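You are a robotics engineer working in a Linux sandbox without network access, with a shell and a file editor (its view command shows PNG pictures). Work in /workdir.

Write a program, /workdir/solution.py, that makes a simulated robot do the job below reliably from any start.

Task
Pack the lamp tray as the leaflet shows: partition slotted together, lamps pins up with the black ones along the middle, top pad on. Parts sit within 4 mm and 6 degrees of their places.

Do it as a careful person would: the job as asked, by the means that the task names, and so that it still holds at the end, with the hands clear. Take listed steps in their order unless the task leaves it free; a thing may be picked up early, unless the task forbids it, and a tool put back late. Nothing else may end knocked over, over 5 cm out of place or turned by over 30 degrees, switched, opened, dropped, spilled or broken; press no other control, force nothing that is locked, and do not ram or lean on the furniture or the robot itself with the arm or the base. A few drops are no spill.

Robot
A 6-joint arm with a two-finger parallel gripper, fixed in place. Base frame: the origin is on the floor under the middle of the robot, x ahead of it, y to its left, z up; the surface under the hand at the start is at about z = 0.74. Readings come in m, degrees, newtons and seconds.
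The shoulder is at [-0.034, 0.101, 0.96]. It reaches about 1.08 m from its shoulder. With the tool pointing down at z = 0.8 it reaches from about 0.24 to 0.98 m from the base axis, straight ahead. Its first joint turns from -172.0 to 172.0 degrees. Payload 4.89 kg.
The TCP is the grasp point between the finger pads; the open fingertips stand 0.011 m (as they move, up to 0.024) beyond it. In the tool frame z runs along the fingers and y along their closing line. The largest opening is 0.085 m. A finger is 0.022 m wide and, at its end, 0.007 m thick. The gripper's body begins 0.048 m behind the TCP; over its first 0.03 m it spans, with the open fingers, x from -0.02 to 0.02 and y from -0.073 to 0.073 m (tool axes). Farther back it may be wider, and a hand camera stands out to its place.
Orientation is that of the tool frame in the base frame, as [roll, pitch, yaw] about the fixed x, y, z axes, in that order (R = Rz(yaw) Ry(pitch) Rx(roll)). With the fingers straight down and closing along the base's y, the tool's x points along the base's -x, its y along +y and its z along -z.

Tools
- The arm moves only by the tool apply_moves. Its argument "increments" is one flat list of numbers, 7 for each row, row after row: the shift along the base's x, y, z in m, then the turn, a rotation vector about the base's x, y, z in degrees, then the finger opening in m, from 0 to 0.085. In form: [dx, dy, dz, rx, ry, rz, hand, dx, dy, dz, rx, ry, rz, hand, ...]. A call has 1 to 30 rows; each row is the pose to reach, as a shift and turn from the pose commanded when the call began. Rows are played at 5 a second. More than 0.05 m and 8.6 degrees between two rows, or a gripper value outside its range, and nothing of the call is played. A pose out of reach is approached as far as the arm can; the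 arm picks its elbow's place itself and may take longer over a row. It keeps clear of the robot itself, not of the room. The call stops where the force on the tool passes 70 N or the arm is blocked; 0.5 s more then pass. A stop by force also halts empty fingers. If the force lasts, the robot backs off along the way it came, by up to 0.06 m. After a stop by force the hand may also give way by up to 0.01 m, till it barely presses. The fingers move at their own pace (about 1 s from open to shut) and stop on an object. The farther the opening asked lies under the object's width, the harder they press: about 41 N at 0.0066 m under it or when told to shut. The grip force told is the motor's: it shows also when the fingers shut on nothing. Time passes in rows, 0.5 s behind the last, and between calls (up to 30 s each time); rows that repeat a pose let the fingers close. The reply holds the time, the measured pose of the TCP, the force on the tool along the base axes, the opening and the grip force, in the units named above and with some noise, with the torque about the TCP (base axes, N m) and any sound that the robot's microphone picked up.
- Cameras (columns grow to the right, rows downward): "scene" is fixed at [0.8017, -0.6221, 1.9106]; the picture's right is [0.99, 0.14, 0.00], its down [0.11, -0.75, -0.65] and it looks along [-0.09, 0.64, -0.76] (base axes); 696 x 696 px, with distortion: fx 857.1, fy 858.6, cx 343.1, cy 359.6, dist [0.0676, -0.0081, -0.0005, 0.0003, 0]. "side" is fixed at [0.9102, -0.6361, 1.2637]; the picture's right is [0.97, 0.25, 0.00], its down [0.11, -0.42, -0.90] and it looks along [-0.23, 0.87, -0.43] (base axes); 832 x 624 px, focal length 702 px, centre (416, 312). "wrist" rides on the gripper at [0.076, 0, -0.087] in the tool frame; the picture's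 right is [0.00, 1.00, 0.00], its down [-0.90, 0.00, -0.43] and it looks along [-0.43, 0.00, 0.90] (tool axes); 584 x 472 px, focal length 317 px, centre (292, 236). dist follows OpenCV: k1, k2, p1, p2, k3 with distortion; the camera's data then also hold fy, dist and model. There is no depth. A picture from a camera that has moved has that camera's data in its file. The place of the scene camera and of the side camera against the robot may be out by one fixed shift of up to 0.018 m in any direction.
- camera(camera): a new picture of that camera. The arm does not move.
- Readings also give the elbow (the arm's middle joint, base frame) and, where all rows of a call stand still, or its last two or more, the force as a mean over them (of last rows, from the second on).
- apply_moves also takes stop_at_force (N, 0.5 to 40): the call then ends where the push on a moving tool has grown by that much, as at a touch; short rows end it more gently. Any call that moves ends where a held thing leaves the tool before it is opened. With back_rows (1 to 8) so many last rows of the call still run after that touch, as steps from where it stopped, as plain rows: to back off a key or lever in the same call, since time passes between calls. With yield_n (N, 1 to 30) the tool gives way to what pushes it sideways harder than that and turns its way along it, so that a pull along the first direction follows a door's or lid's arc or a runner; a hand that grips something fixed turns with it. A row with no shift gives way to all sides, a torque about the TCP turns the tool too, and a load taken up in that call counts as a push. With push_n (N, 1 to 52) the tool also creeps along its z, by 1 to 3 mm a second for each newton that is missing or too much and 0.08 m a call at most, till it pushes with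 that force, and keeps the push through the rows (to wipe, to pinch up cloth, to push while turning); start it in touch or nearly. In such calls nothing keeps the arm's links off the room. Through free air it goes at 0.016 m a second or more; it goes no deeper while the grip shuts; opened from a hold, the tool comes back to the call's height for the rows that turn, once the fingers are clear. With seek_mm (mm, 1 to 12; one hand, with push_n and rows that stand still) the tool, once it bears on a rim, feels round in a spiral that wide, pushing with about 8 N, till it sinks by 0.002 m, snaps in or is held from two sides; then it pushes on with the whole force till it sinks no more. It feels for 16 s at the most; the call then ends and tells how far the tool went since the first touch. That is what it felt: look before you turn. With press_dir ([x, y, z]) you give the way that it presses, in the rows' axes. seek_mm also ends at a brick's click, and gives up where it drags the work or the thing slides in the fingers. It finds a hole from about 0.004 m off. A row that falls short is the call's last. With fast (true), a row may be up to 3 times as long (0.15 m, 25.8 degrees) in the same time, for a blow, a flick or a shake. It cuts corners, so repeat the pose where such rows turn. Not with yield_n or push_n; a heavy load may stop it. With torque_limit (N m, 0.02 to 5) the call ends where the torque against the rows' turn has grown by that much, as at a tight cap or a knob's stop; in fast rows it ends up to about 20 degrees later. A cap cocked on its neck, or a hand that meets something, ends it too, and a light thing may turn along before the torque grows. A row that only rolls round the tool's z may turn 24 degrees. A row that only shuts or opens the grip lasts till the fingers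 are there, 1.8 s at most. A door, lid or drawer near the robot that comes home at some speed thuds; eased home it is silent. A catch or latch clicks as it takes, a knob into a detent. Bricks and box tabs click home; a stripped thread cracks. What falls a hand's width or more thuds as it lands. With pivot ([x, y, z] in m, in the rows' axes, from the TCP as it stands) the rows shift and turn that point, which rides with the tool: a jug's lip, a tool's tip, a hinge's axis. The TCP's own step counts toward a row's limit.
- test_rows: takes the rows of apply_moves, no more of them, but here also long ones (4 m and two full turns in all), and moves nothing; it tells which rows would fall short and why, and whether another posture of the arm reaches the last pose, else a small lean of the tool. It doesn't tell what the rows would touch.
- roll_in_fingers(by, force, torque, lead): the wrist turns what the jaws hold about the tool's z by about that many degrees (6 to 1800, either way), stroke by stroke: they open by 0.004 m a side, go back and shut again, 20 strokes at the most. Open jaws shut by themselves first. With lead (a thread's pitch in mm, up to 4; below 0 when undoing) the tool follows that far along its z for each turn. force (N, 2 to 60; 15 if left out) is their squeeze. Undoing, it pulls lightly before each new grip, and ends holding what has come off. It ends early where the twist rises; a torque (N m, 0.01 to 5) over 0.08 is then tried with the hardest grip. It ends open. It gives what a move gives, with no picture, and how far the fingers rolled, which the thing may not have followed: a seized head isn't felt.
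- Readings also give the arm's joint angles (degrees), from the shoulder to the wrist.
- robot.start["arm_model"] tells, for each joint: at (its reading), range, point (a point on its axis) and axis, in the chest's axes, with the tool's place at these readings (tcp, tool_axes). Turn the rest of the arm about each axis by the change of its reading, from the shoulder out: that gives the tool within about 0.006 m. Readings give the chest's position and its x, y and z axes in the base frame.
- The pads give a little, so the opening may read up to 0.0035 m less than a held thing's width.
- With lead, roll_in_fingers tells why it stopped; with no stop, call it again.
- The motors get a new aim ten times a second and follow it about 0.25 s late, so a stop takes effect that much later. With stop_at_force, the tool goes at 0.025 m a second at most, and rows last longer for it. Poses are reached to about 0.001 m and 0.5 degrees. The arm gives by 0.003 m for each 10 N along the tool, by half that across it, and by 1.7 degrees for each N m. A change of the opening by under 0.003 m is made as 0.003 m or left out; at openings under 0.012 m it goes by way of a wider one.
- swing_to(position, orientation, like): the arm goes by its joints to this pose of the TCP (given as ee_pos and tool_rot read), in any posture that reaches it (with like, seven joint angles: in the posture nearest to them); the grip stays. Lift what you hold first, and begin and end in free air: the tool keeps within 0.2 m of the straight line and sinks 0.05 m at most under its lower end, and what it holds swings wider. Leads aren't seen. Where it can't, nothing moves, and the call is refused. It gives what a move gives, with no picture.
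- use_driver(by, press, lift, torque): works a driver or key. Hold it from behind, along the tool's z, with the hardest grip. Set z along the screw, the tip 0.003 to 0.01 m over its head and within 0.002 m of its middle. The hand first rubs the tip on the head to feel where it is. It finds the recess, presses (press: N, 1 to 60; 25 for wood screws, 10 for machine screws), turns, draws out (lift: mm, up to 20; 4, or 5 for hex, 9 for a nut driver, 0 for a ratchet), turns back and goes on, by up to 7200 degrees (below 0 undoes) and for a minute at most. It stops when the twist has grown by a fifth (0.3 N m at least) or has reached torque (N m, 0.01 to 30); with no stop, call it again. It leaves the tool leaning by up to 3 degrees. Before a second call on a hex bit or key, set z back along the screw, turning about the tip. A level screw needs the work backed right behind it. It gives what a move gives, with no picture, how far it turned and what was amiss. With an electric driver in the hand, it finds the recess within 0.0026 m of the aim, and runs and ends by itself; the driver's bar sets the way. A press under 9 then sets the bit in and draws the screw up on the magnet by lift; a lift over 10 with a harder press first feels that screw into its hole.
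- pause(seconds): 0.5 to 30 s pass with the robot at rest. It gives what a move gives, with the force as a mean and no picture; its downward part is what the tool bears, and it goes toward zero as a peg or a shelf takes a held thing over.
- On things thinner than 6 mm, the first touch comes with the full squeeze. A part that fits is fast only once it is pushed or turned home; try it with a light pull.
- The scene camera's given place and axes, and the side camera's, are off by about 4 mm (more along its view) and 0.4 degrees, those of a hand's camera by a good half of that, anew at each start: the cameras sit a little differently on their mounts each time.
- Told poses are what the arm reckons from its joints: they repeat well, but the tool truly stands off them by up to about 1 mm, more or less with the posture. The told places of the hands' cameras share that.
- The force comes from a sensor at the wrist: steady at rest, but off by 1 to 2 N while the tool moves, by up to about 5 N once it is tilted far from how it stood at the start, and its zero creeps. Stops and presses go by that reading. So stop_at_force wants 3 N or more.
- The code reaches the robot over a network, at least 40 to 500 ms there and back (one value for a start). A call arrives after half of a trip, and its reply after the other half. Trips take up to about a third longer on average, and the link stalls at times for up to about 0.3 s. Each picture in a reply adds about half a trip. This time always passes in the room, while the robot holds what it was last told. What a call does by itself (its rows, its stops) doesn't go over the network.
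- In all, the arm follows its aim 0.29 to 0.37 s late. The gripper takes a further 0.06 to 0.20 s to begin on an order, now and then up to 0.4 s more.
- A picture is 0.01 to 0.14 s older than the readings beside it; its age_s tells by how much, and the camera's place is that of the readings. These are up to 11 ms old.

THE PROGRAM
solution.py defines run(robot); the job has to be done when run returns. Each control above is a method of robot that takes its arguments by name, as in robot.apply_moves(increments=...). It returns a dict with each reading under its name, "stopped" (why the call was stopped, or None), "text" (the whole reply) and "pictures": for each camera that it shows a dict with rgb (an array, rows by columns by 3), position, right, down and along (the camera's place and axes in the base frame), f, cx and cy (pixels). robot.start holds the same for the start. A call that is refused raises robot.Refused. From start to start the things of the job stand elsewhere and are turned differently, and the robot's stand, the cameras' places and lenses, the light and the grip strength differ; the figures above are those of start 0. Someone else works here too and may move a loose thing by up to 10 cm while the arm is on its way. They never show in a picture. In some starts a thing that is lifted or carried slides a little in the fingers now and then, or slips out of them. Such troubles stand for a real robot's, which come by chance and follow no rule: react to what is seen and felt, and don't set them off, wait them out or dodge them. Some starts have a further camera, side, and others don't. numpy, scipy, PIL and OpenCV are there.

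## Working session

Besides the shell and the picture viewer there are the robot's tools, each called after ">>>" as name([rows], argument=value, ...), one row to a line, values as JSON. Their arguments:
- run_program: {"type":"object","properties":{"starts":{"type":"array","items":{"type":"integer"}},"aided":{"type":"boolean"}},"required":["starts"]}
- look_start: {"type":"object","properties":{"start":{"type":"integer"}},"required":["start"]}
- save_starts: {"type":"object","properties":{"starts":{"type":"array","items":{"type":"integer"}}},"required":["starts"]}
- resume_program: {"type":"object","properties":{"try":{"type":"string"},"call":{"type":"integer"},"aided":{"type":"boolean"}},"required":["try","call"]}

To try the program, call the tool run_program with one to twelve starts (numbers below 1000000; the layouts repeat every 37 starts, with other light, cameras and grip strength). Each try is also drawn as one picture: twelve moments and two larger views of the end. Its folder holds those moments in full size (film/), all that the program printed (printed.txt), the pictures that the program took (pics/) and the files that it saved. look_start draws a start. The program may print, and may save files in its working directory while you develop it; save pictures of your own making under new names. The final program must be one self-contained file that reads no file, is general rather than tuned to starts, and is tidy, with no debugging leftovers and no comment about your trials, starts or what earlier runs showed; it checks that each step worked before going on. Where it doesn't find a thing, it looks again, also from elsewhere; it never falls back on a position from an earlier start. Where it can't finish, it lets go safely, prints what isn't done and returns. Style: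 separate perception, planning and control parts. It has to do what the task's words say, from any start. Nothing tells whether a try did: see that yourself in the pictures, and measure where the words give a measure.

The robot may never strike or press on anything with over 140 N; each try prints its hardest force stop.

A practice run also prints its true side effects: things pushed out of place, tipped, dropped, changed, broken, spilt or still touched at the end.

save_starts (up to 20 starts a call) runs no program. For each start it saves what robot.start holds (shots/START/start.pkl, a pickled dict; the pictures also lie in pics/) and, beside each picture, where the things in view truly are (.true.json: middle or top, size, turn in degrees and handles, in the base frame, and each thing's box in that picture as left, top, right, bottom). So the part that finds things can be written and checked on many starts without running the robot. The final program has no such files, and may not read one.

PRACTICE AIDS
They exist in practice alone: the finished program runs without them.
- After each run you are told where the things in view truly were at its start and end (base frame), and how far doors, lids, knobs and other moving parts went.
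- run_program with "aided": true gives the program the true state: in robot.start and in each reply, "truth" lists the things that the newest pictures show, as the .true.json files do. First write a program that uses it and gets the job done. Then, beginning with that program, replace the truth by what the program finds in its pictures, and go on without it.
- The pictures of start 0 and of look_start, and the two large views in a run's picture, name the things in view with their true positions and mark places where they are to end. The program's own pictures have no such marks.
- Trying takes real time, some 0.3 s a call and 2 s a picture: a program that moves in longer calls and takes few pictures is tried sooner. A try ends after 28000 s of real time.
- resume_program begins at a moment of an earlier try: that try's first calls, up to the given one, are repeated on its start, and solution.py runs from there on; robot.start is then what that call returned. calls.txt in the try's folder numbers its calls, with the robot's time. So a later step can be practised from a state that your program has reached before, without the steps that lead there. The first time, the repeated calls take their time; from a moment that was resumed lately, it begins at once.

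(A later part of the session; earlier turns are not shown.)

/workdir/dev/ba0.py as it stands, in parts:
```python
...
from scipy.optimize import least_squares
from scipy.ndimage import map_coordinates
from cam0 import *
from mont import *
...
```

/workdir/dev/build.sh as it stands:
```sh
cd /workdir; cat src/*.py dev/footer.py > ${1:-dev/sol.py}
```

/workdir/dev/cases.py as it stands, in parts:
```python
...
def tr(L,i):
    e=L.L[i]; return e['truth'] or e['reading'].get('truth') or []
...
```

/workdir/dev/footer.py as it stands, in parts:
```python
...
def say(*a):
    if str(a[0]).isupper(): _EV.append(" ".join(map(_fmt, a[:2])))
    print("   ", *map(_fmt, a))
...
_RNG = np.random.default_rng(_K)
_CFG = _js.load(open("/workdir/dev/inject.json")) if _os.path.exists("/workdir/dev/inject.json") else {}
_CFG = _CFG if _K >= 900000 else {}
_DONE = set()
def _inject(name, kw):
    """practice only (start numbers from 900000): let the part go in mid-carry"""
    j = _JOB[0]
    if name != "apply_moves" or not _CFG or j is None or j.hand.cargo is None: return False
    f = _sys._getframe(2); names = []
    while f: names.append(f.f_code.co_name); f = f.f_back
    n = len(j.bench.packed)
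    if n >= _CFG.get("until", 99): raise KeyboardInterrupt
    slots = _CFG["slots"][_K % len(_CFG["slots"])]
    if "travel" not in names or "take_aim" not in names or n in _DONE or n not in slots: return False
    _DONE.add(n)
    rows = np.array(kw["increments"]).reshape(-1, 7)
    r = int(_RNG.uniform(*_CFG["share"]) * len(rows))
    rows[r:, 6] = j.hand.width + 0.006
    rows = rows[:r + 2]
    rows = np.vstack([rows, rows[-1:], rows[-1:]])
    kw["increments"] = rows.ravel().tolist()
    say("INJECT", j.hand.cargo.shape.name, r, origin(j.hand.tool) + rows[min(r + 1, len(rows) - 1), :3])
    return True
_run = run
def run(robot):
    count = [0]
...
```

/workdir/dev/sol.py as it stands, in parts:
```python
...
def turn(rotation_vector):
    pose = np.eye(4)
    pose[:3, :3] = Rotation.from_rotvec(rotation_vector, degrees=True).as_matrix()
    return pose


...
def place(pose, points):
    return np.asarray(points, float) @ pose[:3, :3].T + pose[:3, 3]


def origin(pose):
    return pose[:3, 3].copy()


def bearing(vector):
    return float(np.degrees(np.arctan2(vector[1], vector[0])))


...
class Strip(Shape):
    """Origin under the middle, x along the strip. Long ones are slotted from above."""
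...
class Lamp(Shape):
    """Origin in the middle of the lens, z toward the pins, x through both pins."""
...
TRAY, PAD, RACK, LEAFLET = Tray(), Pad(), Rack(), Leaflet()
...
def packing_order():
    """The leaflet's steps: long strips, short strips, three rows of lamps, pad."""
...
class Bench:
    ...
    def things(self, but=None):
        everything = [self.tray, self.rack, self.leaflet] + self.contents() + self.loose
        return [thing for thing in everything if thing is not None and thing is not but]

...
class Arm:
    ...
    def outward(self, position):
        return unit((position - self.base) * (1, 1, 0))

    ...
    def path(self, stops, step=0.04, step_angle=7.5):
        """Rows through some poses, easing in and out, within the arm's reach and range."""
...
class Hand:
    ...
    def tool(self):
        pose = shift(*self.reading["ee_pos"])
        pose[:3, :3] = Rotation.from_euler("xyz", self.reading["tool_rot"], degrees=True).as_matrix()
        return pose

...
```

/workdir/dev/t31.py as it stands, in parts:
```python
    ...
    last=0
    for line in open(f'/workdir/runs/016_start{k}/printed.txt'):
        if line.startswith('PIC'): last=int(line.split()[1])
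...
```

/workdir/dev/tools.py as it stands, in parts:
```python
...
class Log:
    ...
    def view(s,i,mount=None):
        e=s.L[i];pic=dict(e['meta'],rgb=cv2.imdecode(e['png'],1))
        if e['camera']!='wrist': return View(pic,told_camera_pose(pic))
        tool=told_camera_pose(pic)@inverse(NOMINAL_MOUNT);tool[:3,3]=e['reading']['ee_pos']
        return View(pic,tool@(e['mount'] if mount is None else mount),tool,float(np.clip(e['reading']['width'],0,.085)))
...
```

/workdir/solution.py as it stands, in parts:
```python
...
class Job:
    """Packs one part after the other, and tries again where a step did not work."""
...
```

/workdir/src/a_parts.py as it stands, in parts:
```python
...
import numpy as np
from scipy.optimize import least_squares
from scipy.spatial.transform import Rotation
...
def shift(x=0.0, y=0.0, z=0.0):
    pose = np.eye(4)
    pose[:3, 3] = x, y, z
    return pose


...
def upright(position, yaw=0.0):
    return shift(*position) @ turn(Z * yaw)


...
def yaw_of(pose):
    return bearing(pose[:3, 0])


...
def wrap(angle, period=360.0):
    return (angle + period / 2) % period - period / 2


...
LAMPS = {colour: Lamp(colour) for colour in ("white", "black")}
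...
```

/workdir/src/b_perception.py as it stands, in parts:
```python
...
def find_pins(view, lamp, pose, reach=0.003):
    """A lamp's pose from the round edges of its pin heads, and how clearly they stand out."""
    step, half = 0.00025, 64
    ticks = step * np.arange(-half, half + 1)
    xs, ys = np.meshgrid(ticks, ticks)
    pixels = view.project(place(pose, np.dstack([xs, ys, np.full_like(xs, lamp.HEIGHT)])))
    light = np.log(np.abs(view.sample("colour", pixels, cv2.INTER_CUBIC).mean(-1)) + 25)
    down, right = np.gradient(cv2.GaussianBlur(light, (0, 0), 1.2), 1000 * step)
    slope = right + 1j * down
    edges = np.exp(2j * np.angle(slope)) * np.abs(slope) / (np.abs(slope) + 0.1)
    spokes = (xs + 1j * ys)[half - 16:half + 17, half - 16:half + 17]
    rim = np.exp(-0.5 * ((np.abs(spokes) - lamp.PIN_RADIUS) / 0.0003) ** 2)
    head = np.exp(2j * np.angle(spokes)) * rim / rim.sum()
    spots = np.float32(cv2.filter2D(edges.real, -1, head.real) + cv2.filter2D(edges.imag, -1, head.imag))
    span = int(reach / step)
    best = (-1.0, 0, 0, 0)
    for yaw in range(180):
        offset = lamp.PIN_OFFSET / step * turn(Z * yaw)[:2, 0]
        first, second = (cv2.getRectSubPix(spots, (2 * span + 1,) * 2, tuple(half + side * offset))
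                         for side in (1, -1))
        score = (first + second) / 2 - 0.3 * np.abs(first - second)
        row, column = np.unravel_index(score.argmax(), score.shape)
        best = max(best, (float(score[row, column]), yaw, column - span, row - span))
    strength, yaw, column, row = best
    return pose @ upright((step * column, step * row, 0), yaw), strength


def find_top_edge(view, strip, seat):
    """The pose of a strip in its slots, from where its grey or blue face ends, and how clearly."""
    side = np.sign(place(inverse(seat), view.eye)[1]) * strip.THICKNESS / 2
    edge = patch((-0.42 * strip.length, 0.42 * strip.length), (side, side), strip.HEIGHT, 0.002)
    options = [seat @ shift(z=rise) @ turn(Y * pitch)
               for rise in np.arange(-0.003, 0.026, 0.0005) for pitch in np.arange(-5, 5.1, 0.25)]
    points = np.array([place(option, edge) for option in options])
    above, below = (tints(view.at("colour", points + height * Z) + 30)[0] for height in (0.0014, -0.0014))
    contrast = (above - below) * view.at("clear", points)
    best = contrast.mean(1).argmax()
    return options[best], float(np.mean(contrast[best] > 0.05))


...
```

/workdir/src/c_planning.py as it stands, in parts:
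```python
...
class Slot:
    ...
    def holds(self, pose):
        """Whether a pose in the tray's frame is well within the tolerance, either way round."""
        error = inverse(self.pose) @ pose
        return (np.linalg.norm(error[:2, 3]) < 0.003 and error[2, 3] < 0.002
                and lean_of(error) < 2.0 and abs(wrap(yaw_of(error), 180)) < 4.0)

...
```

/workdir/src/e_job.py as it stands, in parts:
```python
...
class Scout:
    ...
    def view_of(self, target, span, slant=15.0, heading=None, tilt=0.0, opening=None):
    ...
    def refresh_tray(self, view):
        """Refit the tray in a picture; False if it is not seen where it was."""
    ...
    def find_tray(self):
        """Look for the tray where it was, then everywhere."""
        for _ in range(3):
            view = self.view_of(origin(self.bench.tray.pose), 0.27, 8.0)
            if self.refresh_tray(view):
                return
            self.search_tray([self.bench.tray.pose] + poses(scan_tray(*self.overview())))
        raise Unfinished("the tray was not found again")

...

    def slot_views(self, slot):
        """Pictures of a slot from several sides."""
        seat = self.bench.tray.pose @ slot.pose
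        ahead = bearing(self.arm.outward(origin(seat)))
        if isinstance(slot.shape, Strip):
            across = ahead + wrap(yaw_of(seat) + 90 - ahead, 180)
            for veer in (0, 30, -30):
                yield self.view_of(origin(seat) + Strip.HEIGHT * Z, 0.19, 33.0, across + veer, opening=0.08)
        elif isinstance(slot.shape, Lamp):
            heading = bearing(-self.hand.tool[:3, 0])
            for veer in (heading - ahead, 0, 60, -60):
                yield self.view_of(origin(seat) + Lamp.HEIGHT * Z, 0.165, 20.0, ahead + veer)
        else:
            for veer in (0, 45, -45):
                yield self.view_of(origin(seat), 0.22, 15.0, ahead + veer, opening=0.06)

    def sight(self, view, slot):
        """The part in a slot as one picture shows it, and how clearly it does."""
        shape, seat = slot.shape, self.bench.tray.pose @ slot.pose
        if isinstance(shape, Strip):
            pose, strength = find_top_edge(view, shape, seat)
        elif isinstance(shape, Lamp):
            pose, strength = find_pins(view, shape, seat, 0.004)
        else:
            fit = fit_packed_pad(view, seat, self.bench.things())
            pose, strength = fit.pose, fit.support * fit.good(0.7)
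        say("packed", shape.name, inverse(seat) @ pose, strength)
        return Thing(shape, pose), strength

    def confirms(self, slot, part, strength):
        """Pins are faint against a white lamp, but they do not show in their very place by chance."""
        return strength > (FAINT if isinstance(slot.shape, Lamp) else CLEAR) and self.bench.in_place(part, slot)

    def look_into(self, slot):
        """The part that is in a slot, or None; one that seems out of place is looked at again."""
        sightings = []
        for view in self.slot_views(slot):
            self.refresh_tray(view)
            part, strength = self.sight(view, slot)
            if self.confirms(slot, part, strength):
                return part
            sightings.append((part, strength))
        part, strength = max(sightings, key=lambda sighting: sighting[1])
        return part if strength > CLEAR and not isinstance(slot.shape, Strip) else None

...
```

```bash
cd /workdir && python3 - <<'E'
p='src/b_perception.py'; s=open(p).read()
old=s[s.index("    span = int(reach / step)\n"):s.index("def find_top_edge")]
new='''
    def best_of(xs, ys, yaws):
        grid = np.array(np.meshgrid(xs, ys, yaws)).reshape(3, -1)
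        spoke = lamp.PIN_OFFSET * np.array([np.cos(np.radians(grid[2])), np.sin(np.radians(grid[2]))])
        first, second = (map_coordinates(spots, half + (grid[:2] + side * spoke)[::-1] / step)
                         for side in (1, -1))
        scores = (first + second) / 2 - 0.3 * np.abs(first - second)
        return *grid[:, scores.argmax()], float(scores.max())

    shifts, fine = np.arange(-reach, reach, step), np.linspace(-1, 1, 17)
    x, y, yaw, _ = best_of(shifts, shifts, range(0, 180, 3))
    x, y, yaw, strength = best_of(x + step * fine, y + step * fine, yaw + 3 * fine)
    return pose @ upright((x, y, 0), yaw), strength


'''
s=s.replace(old,new)
open(p,'w').write(s)
p='src/a_parts.py'; s=open(p).read()
s=s.replace("from scipy.optimize","from scipy.ndimage import map_coordinates\nfrom scipy.optimize")
open(p,'w').write(s)
E
cat > dev/t35.py <<'E'
from cases import *
import os
R={'lamp':[],'packed':[]};T0=0
for d in sorted(glob.glob('/workdir/runs/017*'))+sorted(glob.glob('/workdir/runs/009*')):
    n=int(os.path.basename(d)[:3]);k=d.split('start')[-1];L=Log(n,k);last=0
    for line in open(d+'/printed.txt'):
        if line.startswith('PIC'): last=int(line.split()[1])
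        m=re.match(r'\s+lamp \[([^\]]*)\] \[([^\]]*)\] (\S+)',line);m2=re.match(r'\s+packed \w+ lamp \[([^\]]*)\] (\S+)',line)
        if not (m or m2): continue
        v=L.view(last);T=[t for t in tr(L,last) if 'spot' in t['name']]
        if m:
            x=[float(a) for a in m[1].replace('|','').split()];pose=shift(*np.array(x[:3])/1e3);old=float(m[2].split()[-1]);reach=.003
        else:
            if L.L[last]['packed']>=17: continue
            pose=L.things(last)[0].pose@packing_order()[L.L[last]['packed']].pose;old=yaw_of(pose)+float(m2[1].split()[-1]);reach=.004
        T=[t for t in T if np.hypot(*(np.array(t['centre'][:2])-pose[:2,3]))<.005 and abs(t['centre'][2]-pose[2,3]-.029)<.004]
        if not T: continue
        t0=time.time();p,s=find_pins(v,LAMPS['white'],pose,reach);T0+=time.time()-t0
        R['lamp' if m else 'packed'].append((wrap(old-T[0]['yaw'],180),wrap(yaw_of(p)-T[0]['yaw'],180),s,'black' in T[0]['name']))
print(T[0],T0)
for k,r in R.items():
    r=np.array(r);r=r[r[:,2]>.28]
    for bl in (0,1):
        q=r[r[:,3]==bl];print(k,bl,len(q),'old',q[:,0].mean().round(2),q[:,0].std().round(2),abs(q[:,0]).max().round(1),'new',q[:,1].mean().round(2),q[:,1].std().round(2),abs(q[:,1]).max().round(1))
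E
cd dev; python3 t35.py
```

```text
Traceback (most recent call last):
  File "/workdir/dev/t35.py", line 20, in <module>
    print(T[0],T0)
          ~^^^
IndexError: list index out of range
```

```bash
cd /workdir/dev && sed -i 's/^print(T\[0\],T0)/print(T0,[len(r) for r in R.values()])/' t35.py && python3 t35.py
```

```text
6.308948755264282 [159, 133]
lamp 0 94 old -0.03 1.17 4.0 new -0.19 0.74 3.8
lamp 1 55 old -0.16 0.78 2.0 new -0.0 0.37 1.0
packed 0 80 old -0.01 0.99 2.4 new -0.07 0.55 1.7
packed 1 52 old -0.07 0.75 2.4 new -0.05 0.52 1.6
```

```bash
cd /workdir && sed -i 's/and lean_of(error) < 2.0 and abs(wrap(yaw_of(error), 180)) < 4.0)/and lean_of(error) < 2.0 and abs(wrap(yaw_of(error), 180)) < 3.5)/' src/c_planning.py && grep -n -B7 -A12 "    NOPICK" runs/018_start67/printed.txt | cut -c1-170; grep -n -B8 -A4 "    REGRIP" runs/018_start65/printed.txt | cut -c1-150;  grep -n -A14 "    SLIPPED" runs/018_start66/printed.txt | cut -c1-150; grep -h -E "^(STOP|SOUND)" runs/018_*/printed.txt | cut -c1-150 | head -30
```

```text
191-    tray [-0.1 0.3 0.0 | 0.0 0.0 0.0] 0.9556 0.0000
192-    packed white lamp [0.3 -1.5 0.0 | 0.0 0.0 177.0] 0.7232
193-PIC 74 call 346 wrist t 726.2
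194-    lamp [378.0 194.6 738.3 | 0.0 0.0 0.0] [378.0 194.8 738.3 | 0.0 0.0 75.0] 0.4946
195-PIC 75 call 348 wrist t 730.4
196-    above [0.3 -0.9 0.0 | 0.0 0.0 0.0] 0.9540 0.0001
197-    gripped 0.0000
198:    NOPICK white lamp
199-PIC 76 call 357 wrist t 749.9
200-PIC 77 call 359 wrist t 754.7
201-PIC 78 call 361 wrist t 759.6
202-    stray white lamp 3 0 Fit([268.8 97.3 834.3 | 21.6 143.3 7.2] 0.11 0.76mm) 6.6678
203-    AGAIN white lamp
204-PIC 79 call 363 wrist t 768.6
205-    lamp [319.0 255.0 738.3 | 0.0 0.0 0.0] [319.0 255.0 738.3 | 0.0 0.0 76.0] 0.5797
206-PIC 80 call 365 wrist t 773.6
207-    above [0.7 0.1 0.0 | 0.0 0.0 0.0] 0.8864 0.0001
208-    gripped 0.0221
209-PIC 81 call 373 wrist t 792.6
210-    tray [0.2 -1.0 0.0 | 0.0 0.0 0.0] 0.7739 0.0000
158-    tray [-0.0 0.1 0.0 | 0.0 0.0 -0.0] 1.0000 0.0000
159-    packed black lamp [-0.7 0.3 0.0 | 0.0 0.0 6.0] 0.8103
160-PIC 65 call 274 wrist t 526.4
161-    tray [-0.1 0.1 0.0 | 0.0 0.0 -0.0] 1.0000 0.0000
162-    packed black lamp [-0.5 0.3 0.0 | 0.0 0.0 8.0] 0.7594
163-PIC 66 call 276 wrist t 531.3
164-    tray [0.1 -0.5 0.0 | 0.0 0.0 0.0] 0.9886 0.0000
165-    packed black lamp [-0.5 0.3 0.0 | 0.0 0.0 6.0] 0.8624
166:    REGRIP black lamp
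167-    gripped 0.0223
168-PIC 67 call 284 wrist t 547.0
169-    tray [0.2 0.2 0.0 | 0.0 0.0 -0.0] 0.9829 0.0000
170-    lowered 0.0001 (-0.7000 0.5000 0.6000) (-0.0400 -0.1000 -0.0200)
24:    SLIPPED long strip 57 290 [960.0 -8.3 805.0 | -0.0 0.0 -41.0]
25-PIC 14 call 36 wrist t 79.8
26-PIC 15 call 38 wrist t 84.3
27-PIC 16 call 40 wrist t 88.9
28-    stray long strip 3 0 Fit([960.8 -8.1 786.3 | 124.4 -46.7 -21.4] 0.61 0.11mm) 7.7532
29-PIC 17 call 42 wrist t 97.9
30-PIC 18 call 44 wrist t 102.2
31-PIC 19 call 46 wrist t 107.5
32-    stray long strip 6 0 Fit([960.2 -8.6 748.6 | 0.2 -0.0 -41.3] 0.94 0.06mm) 14.4896
33-    REGRIP long strip
34-    gripped 0.0030
35-PIC 20 call 54 wrist t 136.9
36-    tray [-0.1 -0.3 0.0 | 0.0 0.0 -0.0] 0.9877 0.0000
37-    lowered 0.0009 (0.7000 -0.5000 -0.1000) (0.0800 0.0900 -0.0100)
38-PIC 21 call 64 wrist t 163.1
STOP call 79 stopped in row 20: the force on the tool changed by as much as was asked; the commanded po [0.8137, 0.0927, 0.7972] [-0.6, 0.0, -0.5] [0.
STOP call 276 stopped in row 3: the force on the tool changed by as much as was asked; the commanded pos [0.8337, 0.0727, 0.8093] [-0.6, -0.1, 0.1] [0
STOP call 354 stopped in row 7: the held thing left the tool; the commanded pose is now the measured one [0.5652, 0.3575, 0.8291] [0.0, -0.1, -0.4] [-
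STOP call 38 stopped in row 3: the force on the tool changed by as much as was asked; the commanded pos [0.6864, 0.2171, 0.7931] [0.3, 0.1, 0.8] [-0.0
STOP call 40 stopped in row 6: the force on the tool changed by as much as was asked; the commanded pos [0.6874, 0.218, 0.7931] [0.3, 0.2, 1.1] [-0.06
STOP call 110 stopped in row 20: the force on the tool changed by as much as was asked; the commanded po [0.7342, 0.219, 0.797] [-0.7, -0.1, -0.3] [0.
STOP call 134 stopped in row 20: the force on the tool changed by as much as was asked; the commanded po [0.8096, 0.1321, 0.7965] [-0.3, 0.3, 0.0] [-0
STOP call 136 stopped in row 6: the force on the tool changed by as much as was asked; the commanded pos [0.8099, 0.132, 0.7965] [-0.1, 0.5, 0.5] [-0.
STOP call 61 stopped in row 4: the force on the tool changed by as much as was asked; the commanded pos [0.6377, 0.1665, 0.7862] [0.1, -0.5, 1.2] [0.0
STOP call 322 stopped in row 4: the force on the tool changed by as much as was asked; the commanded pos [0.5465, 0.1654, 0.8085] [-0.5, 0.5, 1.1] [-0
STOP call 84 stopped in row 4: the force on the tool changed by as much as was asked; the commanded pos [0.7583, 0.2002, 0.7885] [0.9, 0.5, 1.4] [0.0,
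STOP call 107 stopped in row 3: the force on the tool changed by as much as was asked; the commanded pos [0.8018, 0.2375, 0.7944] [1.4, 0.4, 1.7] [-0.
STOP call 109 stopped in row 6: the force on the tool changed by as much as was asked; the commanded pos [0.8018, 0.2374, 0.7945] [0.7, 0.6, 0.9] [-0.
STOP call 260 stopped in row 6: the held thing left the tool; the commanded pose is now the measured one [0.7128, 0.3265, 0.8942] [-0.4, 1.0, 0.2] [-0
STOP call 296 stopped in row 7: the held thing left the tool; the commanded pose is now the measured one [0.4553, 0.2501, 0.8888] [-0.1, 0.6, -0.7] [-
STOP call 381 stopped in row 4: the force on the tool changed by as much as was asked; the commanded pos [0.7433, 0.2623, 0.8098] [0.0, 1.2, 0.9] [-0.
STOP call 424 stopped in row 3: the force on the tool changed by as much as was asked; the commanded pos [0.6565, 0.1896, 0.8129] [-0.1, 0.6, 0.9] [-0
STOP call 223 stopped in row 4: the force on the tool changed by as much as was asked; the commanded pos [0.8974, 0.0165, 0.8091] [-0.6, 0.7, 1.4] [-0
STOP call 33 stopped in row 5: the held thing left the tool; the commanded pose is now the measured one [0.9603, -0.0082, 0.8641] [-0.1, -0.2, 0.1] [0
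STOP call 233 stopped in row 4: the force on the tool changed by as much as was asked; the commanded pos [0.9261, 0.2098, 0.8094] [0.4, 0.0, 0.5] [-0.
STOP call 397 stopped in row 3: the force on the tool changed by as much as was asked; the commanded pos [0.8439, 0.1287, 0.8124] [0.4, -0.2, -0.4] [0
STOP call 80 stopped in row 20: the force on the tool changed by as much as was asked; the commanded po [0.786, 0.1935, 0.7966] [-0.1, 0.2, 0.6] [-0.0
STOP call 151 stopped in row 3: the force on the tool changed by as much as was asked; the commanded pos [0.7601, 0.2933, 0.8123] [0.9, 0.1, 0.4] [-0.
STOP call 377 stopped in row 4: the force on the tool changed by as much as was asked; the commanded pos [0.7673, 0.131, 0.8079] [0.4, 0.7, 0.7] [-0.1
STOP call 80 stopped in row 20: the force on the tool changed by as much as was asked; the commanded po [0.77, 0.2303, 0.7968] [-0.2, 0.9, 0.6] [-0.15
```

```bash
cd /workdir && cat runs/01[0678]_*/printed.txt | grep -E "^    tray \[" | awk '{printf "%.1f\n", $(NF-1)}' | sort | uniq -c; grep -E -A1 "^    tray \[.*\] 0\.[0-6]" runs/01[78]_*/printed.txt | cut -c1-150 | head -40; grep -h -E "^    above" runs/01[0678]_*/printed.txt | awk '{printf "%.1f\n", $(NF-1)}' | sort | uniq -c; grep -h -E "^    (GONE|NOPICK)" runs/0*/printed.txt | sort | uniq -c
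```

```text
      6 0.0
      1 0.2
      3 0.3
      5 0.4
      4 0.5
      7 0.6
     26 0.7
     85 0.8
    305 0.9
   1020 1.0
runs/017_start900053/printed.txt:    tray [-0.5 0.4 0.0 | 0.0 0.0 -0.1] 0.5676 0.0001
runs/017_start900053/printed.txt-PIC 150 call 594 wrist t 1437.7
runs/017_start900053/printed.txt:    tray [0.0 0.2 0.0 | 0.0 0.0 -0.0] 0.5493 0.0001
runs/017_start900053/printed.txt-PIC 151 call 596 wrist t 1442.4
runs/017_start900053/printed.txt:    tray [-0.2 0.5 0.0 | 0.0 0.0 -0.1] 0.4790 0.0001
runs/017_start900053/printed.txt-    stray top pad 3 0 Fit([943.3 -52.8 775.4 | 17.9 -6.4 127.4] 0.90 0.05mm) 162.3982
--
runs/017_start900053/printed.txt:    tray [-0.4 0.2 0.0 | 0.0 0.0 0.0] 0.5130 0.0001
runs/017_start900053/printed.txt-PIC 153 call 600 wrist t 1455.4
runs/017_start900053/printed.txt:    tray [0.0 0.0 0.0 | 0.0 0.0 -0.4] 0.3243 0.0002
runs/017_start900053/printed.txt-PIC 154 call 602 wrist t 1460.9
runs/017_start900053/printed.txt:    tray [-0.3 0.3 0.0 | 0.0 0.0 -0.1] 0.3264 0.0003
runs/017_start900053/printed.txt-    stray top pad 6 0 Fit([943.3 -52.9 775.3 | 17.9 -6.3 127.3] 0.93 0.02mm) 233.0167
--
runs/017_start900055/printed.txt:    tray [-0.1 0.2 0.0 | 0.0 0.0 -0.1] 0.6780 0.0000
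runs/017_start900055/printed.txt-    packed long strip [-0.0 0.0 0.5 | -0.0 -0.2 -0.0] 0.8000
--
runs/017_start900055/printed.txt:    tray [0.2 0.5 0.0 | 0.0 0.0 -0.1] 0.3833 0.0003
runs/017_start900055/printed.txt-PIC 140 call 563 wrist t 1274.8
runs/017_start900055/printed.txt:    tray [0.0 0.4 0.0 | 0.0 0.0 0.0] 0.3727 0.0002
runs/017_start900055/printed.txt-PIC 141 call 565 wrist t 1279.3
runs/017_start900055/printed.txt:    tray [1.0 0.0 0.0 | 0.0 0.0 -0.2] 0.4821 0.0002
runs/017_start900055/printed.txt-    stray top pad 3 0 Fit([919.1 89.3 774.1 | 21.4 -8.1 138.6] 0.98 0.04mm) 139.4935
--
runs/017_start900055/printed.txt:    tray [-0.0 0.1 0.0 | 0.0 0.0 -0.2] 0.3800 0.0002
runs/017_start900055/printed.txt-PIC 143 call 569 wrist t 1292.6
runs/017_start900055/printed.txt:    tray [-0.9 0.0 0.0 | 0.0 0.0 0.4] 0.2857 0.0002
runs/017_start900055/printed.txt-PIC 144 call 571 wrist t 1297.5
runs/017_start900055/printed.txt:    tray [0.2 0.1 0.0 | 0.0 0.0 -0.0] 0.1697 0.0003
runs/017_start900055/printed.txt-    stray top pad 6 0 Fit([919.1 89.2 774.3 | 6.3 16.9 -39.7] 0.97 0.02mm) 215.9026
--
runs/018_start63/printed.txt:    tray [-0.4 -0.1 0.0 | 0.0 0.0 -0.1] 0.6089 0.0000
runs/018_start63/printed.txt-    packed white lamp [-0.0 -0.7 0.0 | 0.0 0.0 0.0] 0.5324
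--
runs/018_start65/printed.txt:    tray [0.2 0.0 0.0 | 0.0 0.0 0.2] 0.6915 0.0030
runs/018_start65/printed.txt-    lowered 0.0004 (-0.6000 -0.8000 -0.9000) (0.1500 -0.1400 -0.0300)
--
runs/018_start67/printed.txt:    tray [-0.1 0.0 0.0 | 0.0 0.0 -0.2] 0.5771 0.0000
runs/018_start67/printed.txt-    packed white lamp [0.0 -1.0 0.0 | 0.0 0.0 -0.0] 0.5487
      3 0.6
     27 0.7
    107 0.8
    189 0.9
    269 1.0
      1     NOPICK long strip
      2     NOPICK white lamp
```

```bash
cd /workdir && python3 - <<'E'
p='src/e_job.py'; s=open(p).read()
old=s[s.index("    def slot_views(self, slot):"):s.index("    def sight(self, view, slot):")]
new='''    def slot_views(self, slot):
        """Pictures of a slot from several sides."""
        def seat():
            return self.bench.tray.pose @ slot.pose

        ahead = bearing(self.arm.outward(origin(seat())))
        if isinstance(slot.shape, Strip):
            for veer in (0, 30, -30):
                across = ahead + wrap(yaw_of(seat()) + 90 - ahead, 180)
                yield self.view_of(origin(seat()) + Strip.HEIGHT * Z, 0.19, 33.0, across + veer, opening=0.08)
        elif isinstance(slot.shape, Lamp):
            heading = bearing(-self.hand.tool[:3, 0])
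            for veer in (heading - ahead, 0, 60, -60):
                yield self.view_of(origin(seat()) + Lamp.HEIGHT * Z, 0.165, 20.0, ahead + veer)
        else:
            for veer in (0, 45, -45):
                yield self.view_of(origin(seat()), 0.22, 15.0, ahead + veer, opening=0.06)

'''
s=s.replace(old,new)
s=s.replace('''        sightings = []
        for view in self.slot_views(slot):
            self.refresh_tray(view)
            part, strength''','''        sightings = [(None, 0.0)]
        for view in self.slot_views(slot):
            if not self.refresh_tray(view) and slot.shape is not PAD:
                say("UNSEEN")
                self.find_tray()
                continue
            part, strength''')
s=s.replace('''            self.refresh_tray(view)
            doubtful += [slot for slot in pair if not self.confirms(slot, *self.sight(view, slot))]''','''            seen = self.refresh_tray(view)
            doubtful += [slot for slot in pair if not (seen and self.confirms(slot, *self.sight(view, slot)))]''')
open(p,'w').write(s)

p='dev/footer.py'; s=open(p).read()
s=s.replace('''    slots = _CFG["slots"][_K % len(_CFG["slots"])]
''','''    slots = _CFG["slots"][_K % len(_CFG["slots"])]
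    if _CFG.get("tray"):
        if n in slots and n not in _DONE and ("take_aim" if _K % 2 else "lower") in names:
            _DONE.add(n)
            d = upright(place(turn(Z * _RNG.uniform(0, 360)), (_RNG.uniform(0.02, 0.1), 0, 0)), _RNG.uniform(-15, 15))
            j.bench.tray.pose = j.bench.tray.pose @ d
            say("SHIFT", n, d)
        return False
''')
open(p,'w').write(s)
E
grep -n "def lower" -A8 src/e_job.py
```

```text
436:    def lower(self, transfer, offset):
437-        """Lower the part into its slot; True if it went all the way."""
438-        hand, hold = self.hand, hold_of(self.hand.cargo.shape)
439-        seat = self.bench.tray.pose @ transfer.seat
440-        goal = shift(*seat[:3, :3] @ offset) @ self.seated_tool(transfer)
441-        hand.travel(raised(goal, LIFT), self.bench)
442-        hand.settle(raised(goal, HOVER), hold.tolerance)
443-        short = hand.feel_to(goal)
444-        say("lowered", short, hand.reading["force"], hand.reading["torque"])
```

```bash
cd /workdir && python3 - <<'E'
p='dev/footer.py'; s=open(p).read()
a=s.index('    if _CFG.get("tray"):'); b=s.index('    if "travel" not in names')
s=s[:a]+'    if _CFG.get("tray"): return False\n'+s[b:]
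s=s.replace('_run = run\n','''def _shifting(method):
    def call(j, *a):
        n = len(j.bench.packed)
        if n in _CFG["slots"][_K % len(_CFG["slots"])] and n not in _DONE:
            _DONE.add(n)
            d = upright(place(turn(Z * _RNG.uniform(0, 360)), (_RNG.uniform(0.02, 0.1), 0, 0)), _RNG.uniform(-15, 15))
            j.bench.tray.pose = j.bench.tray.pose @ d
            say("SHIFT", n, d)
        return method(j, *a)
    return call
if _CFG.get("tray"):
    if _K % 2: Job.take_aim = _shifting(Job.take_aim)
    else: Job.lower = _shifting(Job.lower)
_run = run
''')
open(p,'w').write(s)
E
echo '{"tray":true,"slots": [[0,3,7,17],[1,4,12,17],[2,9,15]]}' > dev/inject.json; bash dev/build.sh solution.py
```

```text
(no output)
```

>>> run_program(starts=[900060,900061,900062,900063,900064,900065], aided=true)

```text
start 900060: the program ran to its end; ended at 1972 s after 767 calls; force stops 0; side effects: none; picture: runs/019_start900060/film.png
truly, at the start (base frame, m): lamp tray middle [0.716, 0.264, 0.764], turned -44.0 degrees; long partition strip middle [0.835, 0.01, 0.766], turned -61.0 degrees; long partition strip middle [0.865, 0.026, 0.766], turned -61.0 degrees; short partition strip middle [0.746, -0.039, 0.766], turned -61.0 degrees; short partition strip middle [0.775, -0.022, 0.766], turned -61.0 degrees; short partition strip middle [0.805, -0.006, 0.766], turned -61.0 degrees; white spot lamp middle [0.499, 0.336, 0.769], turned -41.0 degrees; white spot lamp middle [0.329, 0.406, 0.769], turned 22.0 degrees; white spot lamp middle [0.646, 0.472, 0.769], turned -106.0 degrees; white spot lamp middle [0.531, 0.194, 0.769], turned -178.0 degrees; black spot lamp middle [0.656, 0.115, 0.769], turned 66.0 degrees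; black spot lamp middle [0.398, 0.46, 0.769], turned 10.0 degrees; black spot lamp middle [0.554, 0.391, 0.769], turned -44.0 degrees; black spot lamp middle [0.554, 0.5, 0.769], turned 112.0 degrees; white spot lamp middle [0.455, 0.401, 0.769], turned 135.0 degrees; white spot lamp middle [0.471, 0.553, 0.769], turned -177.0 degrees
truly, at the end (base frame, m): lamp tray middle [0.715, 0.265, 0.764], turned -43.0 degrees; long partition strip middle [0.695, 0.244, 0.762], turned -43.0 degrees; long partition strip middle [0.734, 0.286, 0.762], turned -43.0 degrees; short partition strip middle [0.756, 0.225, 0.762], turned 47.0 degrees; short partition strip middle [0.673, 0.304, 0.762], turned 47.0 degrees; short partition strip middle [0.714, 0.265, 0.762], turned 47.0 degrees; white spot lamp middle [0.816, 0.248, 0.773], turned -44.0 degrees; white spot lamp middle [0.691, 0.365, 0.773], turned -43.0 degrees; white spot lamp middle [0.774, 0.287, 0.773], turned 137.0 degrees; white spot lamp middle [0.613, 0.282, 0.773], turned -44.0 degrees; black spot lamp middle [0.652, 0.322, 0.773], turned 137.0 degrees; black spot lamp middle [0.777, 0.207, 0.773], turned -43.0 degrees; black spot lamp middle [0.693, 0.284, 0.773], turned -44.0 degrees; black spot lamp middle [0.736, 0.245, 0.773], turned 136.0 degrees; white spot lamp middle [0.654, 0.243, 0.773], turned 136.0 degrees; white spot lamp middle [0.739, 0.165, 0.773], turned 137.0 degrees
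                                                                                                                                                                                                                                                                                                                                                                                                                                                                                                                                                                                                                                                                                                                                                                                                                                                                                                                                                                                                                                                                                                                                                                                                                                                                                                                                                                                                                                                                                                                                                                                                                                                                                                                                                                                                                                                                                                                                                                                                                                                                                                 
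SUMMARY packed 18 events ['SHIFT 0', 'SHORT 24', 'PUTBACK long strip', 'REGRIP long strip', 'LOSTTRAY', 'SHIFT 3', 'SHORT 43', 'PUTBACK short strip', 'REGRIP short strip', 'LOSTTRAY', 'SHIFT 7', 'SHORT 43', 'PUTBACK white lamp', 'RESCUE white lamp 0 746', 'RESCUE white lamp 0 746', 'AGAIN white lamp', 'LOSTTRAY', 'SHORT 43', 'PUTBACK white lamp', 'AGAIN white lamp', 'DOUBT white lamp', 'DOUBT white lamp', 'SHIFT 17', 'SHORT 22', 'LOSTTRAY']
cpu 184.701167261 calls 767 pics 188

start 900061: the program ran to its end; ended at 1589 s after 753 calls; force stops 0; side effects: none; picture: runs/019_start900061/film.png
truly, at the start (base frame, m): lamp tray middle [0.864, 0.164, 0.764], turned 59.0 degrees; long partition strip middle [1.001, -0.078, 0.766], turned -40.0 degrees; long partition strip middle [1.023, -0.052, 0.766], turned -40.0 degrees; short partition strip middle [0.935, -0.156, 0.766], turned -40.0 degrees; short partition strip middle [0.957, -0.13, 0.766], turned -40.0 degrees; short partition strip middle [0.979, -0.104, 0.766], turned -40.0 degrees; white spot lamp middle [0.609, 0.179, 0.769], turned -24.0 degrees; white spot lamp middle [0.512, 0.292, 0.769], turned 84.0 degrees; white spot lamp middle [0.748, 0.594, 0.769], turned 1.0 degrees; white spot lamp middle [0.655, 0.39, 0.769], turned -84.0 degrees; black spot lamp middle [0.665, 0.098, 0.769], turned -118.0 degrees; black spot lamp middle [0.54, 0.39, 0.769], turned 10.0 degrees; black spot lamp middle [0.723, 0.324, 0.769], turned 137.0 degrees; black spot lamp middle [0.798, 0.507, 0.769], turned 88.0 degrees; white spot lamp middle [0.654, 0.27, 0.769], turned 86.0 degrees; white spot lamp middle [0.588, 0.469, 0.769], turned -164.0 degrees
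truly, at the end (base frame, m): lamp tray middle [0.865, 0.164, 0.764], turned 59.0 degrees; long partition strip middle [0.841, 0.179, 0.762], turned -121.0 degrees; long partition strip middle [0.89, 0.149, 0.762], turned -121.0 degrees; short partition strip middle [0.836, 0.115, 0.762], turned -31.0 degrees; short partition strip middle [0.894, 0.213, 0.762], turned -31.0 degrees; short partition strip middle [0.865, 0.164, 0.762], turned -31.0 degrees; white spot lamp middle [0.929, 0.158, 0.773], turned -122.0 degrees; white spot lamp middle [0.831, 0.217, 0.773], turned 60.0 degrees; white spot lamp middle [0.773, 0.12, 0.773], turned -123.0 degrees; white spot lamp middle [0.87, 0.061, 0.773], turned -121.0 degrees; black spot lamp middle [0.908, 0.237, 0.773], turned -120.0 degrees; black spot lamp middle [0.821, 0.09, 0.773], turned 59.0 degrees; black spot lamp middle [0.88, 0.189, 0.773], turned 59.0 degrees; black spot lamp middle [0.85, 0.139, 0.773], turned 59.0 degrees; white spot lamp middle [0.959, 0.208, 0.773], turned 57.0 degrees; white spot lamp middle [0.801, 0.169, 0.773], turned -120.0 degrees
                                                                                                                                                                                                                                                                                                                                                                                                                                                                                                                                                                                                                                                                                                                                                                                                                                                                                                                                                                                                                                                                                                                                                                                                                                                                                                             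                                                                                                                                                                                                                                                                                                                                                                                                                                                                                                                                                                                                                                                                                                                                                                                                                                                                                                                                                            
SUMMARY packed 18 events ['SHIFT 1', 'LOSTTRAY', 'SHIFT 4', 'LOSTTRAY', 'SHIFT 12', 'LOSTTRAY', 'SHORT 4', 'DOUBT white lamp', 'SHIFT 17', 'LOSTTRAY', 'SLIPPED top pad 662 368', 'REGRIP top pad', 'LOSTTRAY', 'SLIPPED top pad 350 887', 'REGRIP top pad', 'LOSTTRAY', 'SHORT 34']
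cpu 125.496582115 calls 753 pics 230

start 900062: the program ran to its end; ended at 2372 s after 1001 calls; force stops 0; side effects: none; picture: runs/019_start900062/film.png
truly, at the start (base frame, m): lamp tray middle [0.743, 0.274, 0.764], turned 58.0 degrees; long partition strip middle [0.83, 0.005, 0.766], turned -55.0 degrees; long partition strip middle [0.858, 0.024, 0.766], turned -55.0 degrees; short partition strip middle [0.746, -0.053, 0.766], turned -55.0 degrees; short partition strip middle [0.774, -0.034, 0.766], turned -55.0 degrees; short partition strip middle [0.802, -0.014, 0.766], turned -55.0 degrees; white spot lamp middle [0.641, 0.072, 0.769], turned 33.0 degrees; white spot lamp middle [0.395, 0.321, 0.769], turned -78.0 degrees; white spot lamp middle [0.655, 0.666, 0.769], turned -133.0 degrees; white spot lamp middle [0.511, 0.339, 0.769], turned -101.0 degrees; black spot lamp middle [0.458, 0.267, 0.769], turned -52.0 degrees; black spot lamp middle [0.341, 0.4, 0.769], turned 174.0 degrees; black spot lamp middle [0.498, 0.203, 0.769], turned -139.0 degrees; black spot lamp middle [0.585, 0.509, 0.769], turned -117.0 degrees; white spot lamp middle [0.471, 0.458, 0.769], turned 146.0 degrees; white spot lamp middle [0.663, 0.427, 0.769], turned 36.0 degrees
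truly, at the end (base frame, m): lamp tray middle [0.742, 0.275, 0.764], turned 59.0 degrees; long partition strip middle [0.717, 0.29, 0.762], turned 59.0 degrees; long partition strip middle [0.766, 0.26, 0.762], turned 59.0 degrees; short partition strip middle [0.712, 0.226, 0.762], turned -32.0 degrees; short partition strip middle [0.772, 0.324, 0.762], turned -31.0 degrees; short partition strip middle [0.741, 0.275, 0.762], turned -31.0 degrees; white spot lamp middle [0.835, 0.319, 0.773], turned 59.0 degrees; white spot lamp middle [0.678, 0.281, 0.773], turned 58.0 degrees; white spot lamp middle [0.737, 0.377, 0.773], turned -122.0 degrees; white spot lamp middle [0.775, 0.221, 0.773], turned -121.0 degrees; black spot lamp middle [0.728, 0.251, 0.773], turned -122.0 degrees; black spot lamp middle [0.697, 0.203, 0.773], turned 59.0 degrees; black spot lamp middle [0.757, 0.3, 0.773], turned -121.0 degrees; black spot lamp middle [0.786, 0.348, 0.773], turned -123.0 degrees; white spot lamp middle [0.648, 0.233, 0.773], turned 58.0 degrees; white spot lamp middle [0.805, 0.269, 0.773], turned 59.0 degrees
                                                                                                                                                                                                                                                                                                                                                                                                                                                                                                                                                                                                                                                                                                                                                                                                                                                                                                                                                                                                                                                                                                                                                                                                                                                                                                               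                                                                                                                                                                                                                                                                                                                                                                                                                                                                                                                   
SUMMARY packed 18 events ['SHIFT 2', 'SHORT 38', 'PUTBACK short strip', 'REGRIP short strip', 'LOSTTRAY', 'SHIFT 9', 'SHORT 43', 'PUTBACK black lamp', 'AGAIN black lamp', 'SHORT 43', 'PUTBACK black lamp', 'AGAIN black lamp', 'SHORT 43', 'PUTBACK black lamp', 'AGAIN black lamp', 'SHORT 43', 'PUTBACK black lamp', 'AGAIN black lamp', 'SHORT 43', 'PUTBACK black lamp', 'AGAIN black lamp', 'SHORT 43', 'PUTBACK black lamp', 'AGAIN black lamp', 'SHORT 43', 'PUTBACK black lamp', 'AGAIN black lamp', 'LOSTTRAY', 'SHIFT 15', 'SHORT 43', 'PUTBACK white lamp', 'RESCUE white lamp 8 746', 'RESCUE white lamp 0 745', 'AGAIN white lamp', 'LOSTTRAY', 'DOUBT white lamp', 'DOUBT white lamp', 'DOUBT white lamp']
cpu 321.250173949 calls 1001 pics 263

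start 900063: the program ran to its end; ended at 625 s after 227 calls; force stops 0; side effects: none; picture: runs/019_start900063/film.png
truly, at the start (base frame, m): lamp tray middle [0.701, 0.151, 0.764], turned -49.0 degrees; long partition strip middle [0.748, -0.129, 0.766], turned -41.0 degrees; long partition strip middle [0.771, -0.103, 0.766], turned -41.0 degrees; short partition strip middle [0.681, -0.206, 0.766], turned -41.0 degrees; short partition strip middle [0.704, -0.18, 0.766], turned -41.0 degrees; short partition strip middle [0.726, -0.155, 0.766], turned -41.0 degrees; white spot lamp middle [0.479, 0.231, 0.769], turned -23.0 degrees; white spot lamp middle [0.258, 0.247, 0.769], turned 122.0 degrees; white spot lamp middle [0.491, 0.02, 0.769], turned -98.0 degrees; white spot lamp middle [0.448, 0.361, 0.769], turned -73.0 degrees; black spot lamp middle [0.314, 0.19, 0.769], turned -153.0 degrees; black spot lamp middle [0.369, 0.286, 0.769], turned 27.0 degrees; black spot lamp middle [0.441, 0.095, 0.769], turned -108.0 degrees; black spot lamp middle [0.594, 0.484, 0.769], turned -99.0 degrees; white spot lamp middle [0.599, 0.046, 0.769], turned 71.0 degrees; white spot lamp middle [0.402, 0.441, 0.769], turned -3.0 degrees
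truly, at the end (base frame, m): lamp tray middle [0.702, 0.151, 0.764], turned -49.0 degrees; long partition strip middle [0.739, -0.142, 0.762], turned -42.0 degrees; long partition strip middle [0.723, 0.17, 0.762], turned -49.0 degrees; short partition strip middle [0.68, -0.207, 0.766], turned -42.0 degrees; short partition strip middle [0.703, -0.182, 0.766], turned -42.0 degrees; short partition strip middle [0.725, -0.158, 0.766], turned -42.0 degrees; white spot lamp middle [0.479, 0.231, 0.769], turned -23.0 degrees; white spot lamp middle [0.258, 0.247, 0.769], turned 122.0 degrees; white spot lamp middle [0.491, 0.02, 0.769], turned -98.0 degrees; white spot lamp middle [0.448, 0.361, 0.769], turned -73.0 degrees; black spot lamp middle [0.314, 0.19, 0.769], turned -153.0 degrees; black spot lamp middle [0.369, 0.286, 0.769], turned 27.0 degrees; black spot lamp middle [0.441, 0.095, 0.769], turned -108.0 degrees; black spot lamp middle [0.594, 0.484, 0.769], turned -99.0 degrees; white spot lamp middle [0.599, 0.046, 0.769], turned 71.0 degrees; white spot lamp middle [0.402, 0.441, 0.769], turned -3.0 degrees
                                                                                                                                                                                                                                                                                                                                                                                                                                                                                                                                                                                                                                                                                                                                                                                                                                                                                                                                                                                                                                                                                                                                                                                                                                                                                                         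                                                                                                                                                                                                                                                                                                                                                                                                                                                                                                                                                                                                                                                                                                                                                                       
SUMMARY packed 1 events ['SHIFT 0', 'LOSTTRAY', 'SLIPPED long strip 79 282', 'REGRIP long strip', 'PROP long strip', 'REGRIP long strip', 'PROP long strip', 'NOPICK long strip', 'REGRIP long strip', 'PROP long strip', 'NOPICK long strip', 'REGRIP long strip', 'PROP long strip', 'NOPICK long strip', 'REGRIP long strip', 'PROP long strip', 'REGRIP long strip', 'SCOOP long strip', 'REGRIP long strip', 'PROP long strip', 'NOPICK long strip', 'REGRIP long strip']
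cpu 156.843570806 calls 227 pics 70

start 900064: the program ran to its end; ended at 3025 s after 1238 calls; force stops 4, the hardest at 87 N; side effects: none; picture: runs/019_start900064/film.png
truly, at the start (base frame, m): lamp tray middle [0.684, 0.153, 0.764], turned -44.0 degrees; long partition strip middle [0.848, -0.132, 0.766], turned -40.0 degrees; long partition strip middle [0.87, -0.106, 0.766], turned -40.0 degrees; short partition strip middle [0.783, -0.211, 0.766], turned -40.0 degrees; short partition strip middle [0.804, -0.184, 0.766], turned -40.0 degrees; short partition strip middle [0.826, -0.158, 0.766], turned -40.0 degrees; white spot lamp middle [0.487, 0.121, 0.769], turned 60.0 degrees; white spot lamp middle [0.279, 0.325, 0.769], turned -90.0 degrees; white spot lamp middle [0.609, -0.033, 0.769], turned 85.0 degrees; white spot lamp middle [0.388, 0.143, 0.769], turned 127.0 degrees; black spot lamp middle [0.453, 0.246, 0.769], turned -12.0 degrees; black spot lamp middle [0.335, 0.246, 0.769], turned -125.0 degrees; black spot lamp middle [0.545, 0.314, 0.769], turned 46.0 degrees; black spot lamp middle [0.555, 0.419, 0.769], turned 91.0 degrees; white spot lamp middle [0.394, 0.387, 0.769], turned -3.0 degrees; white spot lamp middle [0.637, 0.54, 0.769], turned -43.0 degrees
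truly, at the end (base frame, m): lamp tray middle [0.685, 0.152, 0.764], turned -43.0 degrees; long partition strip middle [0.665, 0.131, 0.762], turned -43.0 degrees; long partition strip middle [0.704, 0.173, 0.762], turned -43.0 degrees; short partition strip middle [0.726, 0.113, 0.762], turned 47.0 degrees; short partition strip middle [0.644, 0.191, 0.762], turned 47.0 degrees; short partition strip middle [0.685, 0.152, 0.762], turned 47.0 degrees; white spot lamp middle [0.703, 0.213, 0.773], turned 135.0 degrees; white spot lamp middle [0.745, 0.174, 0.773], turned -43.0 degrees; white spot lamp middle [0.66, 0.252, 0.773], turned 136.0 degrees; white spot lamp middle [0.583, 0.169, 0.773], turned 137.0 degrees; black spot lamp middle [0.705, 0.133, 0.773], turned -43.0 degrees; black spot lamp middle [0.747, 0.094, 0.773], turned 136.0 degrees; black spot lamp middle [0.622, 0.211, 0.773], turned -44.0 degrees; black spot lamp middle [0.664, 0.172, 0.773], turned 136.0 degrees; white spot lamp middle [0.625, 0.13, 0.773], turned -43.0 degrees; white spot lamp middle [0.708, 0.052, 0.773], turned -44.0 degrees
                                                                                                                                                                                                                                                                                                                                                                                                                                                                                                                                                                                                                                                                                                                                                                                                                                                                                                                                                                                                                                                                                                                                                                                                                                                                                                             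                                                                                                                                                                                                                                                                                                                                                                                                                                                                                                                                                                                                                                                
SUMMARY packed 17 events ['SHIFT 1', 'SHORT 26', 'PUTBACK long strip', 'REGRIP long strip', 'LOSTTRAY', 'SHIFT 4', 'SHORT 43', 'PUTBACK short strip', 'REGRIP short strip', 'LOSTTRAY', 'SHORT 3', 'SLIPPED black lamp 79 236', 'AGAIN black lamp', 'SLIPPED black lamp 67 262', 'AGAIN black lamp', 'SLIPPED black lamp 24 272', 'AGAIN black lamp', 'SHIFT 12', 'SHORT 43', 'PUTBACK black lamp', 'RESCUE white lamp 0 746', 'AGAIN black lamp', 'LOSTTRAY', 'SHORT 4', 'DOUBT white lamp', 'SHIFT 17', 'SHORT 22', 'LOSTTRAY', 'SLIPPED top pad 680 500', 'AGAIN top pad', 'SEARCH top pad']
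cpu 522.223042135 calls 1238 pics 410

start 900065: the program ran to its end; ended at 993 s after 477 calls; force stops 0; side effects: none; picture: runs/019_start900065/film.png
truly, at the start (base frame, m): lamp tray middle [0.736, 0.07, 0.764], turned -46.0 degrees; long partition strip middle [0.907, -0.184, 0.766], turned -43.0 degrees; long partition strip middle [0.93, -0.159, 0.766], turned -43.0 degrees; short partition strip middle [0.838, -0.259, 0.766], turned -43.0 degrees; short partition strip middle [0.861, -0.234, 0.766], turned -43.0 degrees; short partition strip middle [0.884, -0.209, 0.766], turned -43.0 degrees; white spot lamp middle [0.5, 0.182, 0.769], turned -55.0 degrees; white spot lamp middle [0.336, 0.233, 0.769], turned -180.0 degrees; white spot lamp middle [0.799, 0.236, 0.769], turned -3.0 degrees; white spot lamp middle [0.648, 0.471, 0.769], turned 150.0 degrees; black spot lamp middle [0.44, 0.108, 0.769], turned -83.0 degrees; black spot lamp middle [0.595, -0.028, 0.769], turned 173.0 degrees; black spot lamp middle [0.628, 0.279, 0.769], turned 39.0 degrees; black spot lamp middle [0.594, 0.398, 0.769], turned -60.0 degrees; white spot lamp middle [0.41, 0.3, 0.769], turned -140.0 degrees; white spot lamp middle [0.59, 0.201, 0.769], turned 34.0 degrees
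truly, at the end (base frame, m): lamp tray middle [0.735, 0.07, 0.764], turned -46.0 degrees; long partition strip middle [0.715, 0.049, 0.762], turned -46.0 degrees; long partition strip middle [0.755, 0.089, 0.762], turned -46.0 degrees; short partition strip middle [0.775, 0.028, 0.762], turned 45.0 degrees; short partition strip middle [0.695, 0.11, 0.762], turned 44.0 degrees; short partition strip middle [0.735, 0.069, 0.762], turned 45.0 degrees; white spot lamp middle [0.796, 0.088, 0.773], turned -46.0 degrees; white spot lamp middle [0.754, -0.031, 0.773], turned 138.0 degrees; white spot lamp middle [0.716, 0.17, 0.773], turned -45.0 degrees; white spot lamp middle [0.715, 0.009, 0.773], turned 133.0 degrees; black spot lamp middle [0.755, 0.048, 0.773], turned -47.0 degrees; black spot lamp middle [0.675, 0.131, 0.773], turned 134.0 degrees; black spot lamp middle [0.714, 0.09, 0.773], turned -45.0 degrees; black spot lamp middle [0.795, 0.009, 0.773], turned -46.0 degrees; white spot lamp middle [0.675, 0.05, 0.773], turned 135.0 degrees; white spot lamp middle [0.756, 0.13, 0.773], turned -46.0 degrees
                                                                                                                                                                                                                                                                                                                                                                                                                                                                                                                                                                                                                                                                                                                                                                                                                                                                                                                                                                                                                                                                                                                                                                                                                                                                                                                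                                                                                                                                                                                                                                                                                                                                                                                                                                                                                                                                                                                                                                                                                                                                                                                                                                                                                                                                                                                                                                                    
SUMMARY packed 18 events ['SHORT 4', 'SHIFT 2', 'LOSTTRAY', 'SHIFT 9', 'LOSTTRAY', 'SLIPPED black lamp 24 321', 'AGAIN black lamp', 'SHIFT 15', 'LOSTTRAY', 'SHORT 5', 'DOUBT white lamp']
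cpu 43.541193685 calls 477 pics 113
```

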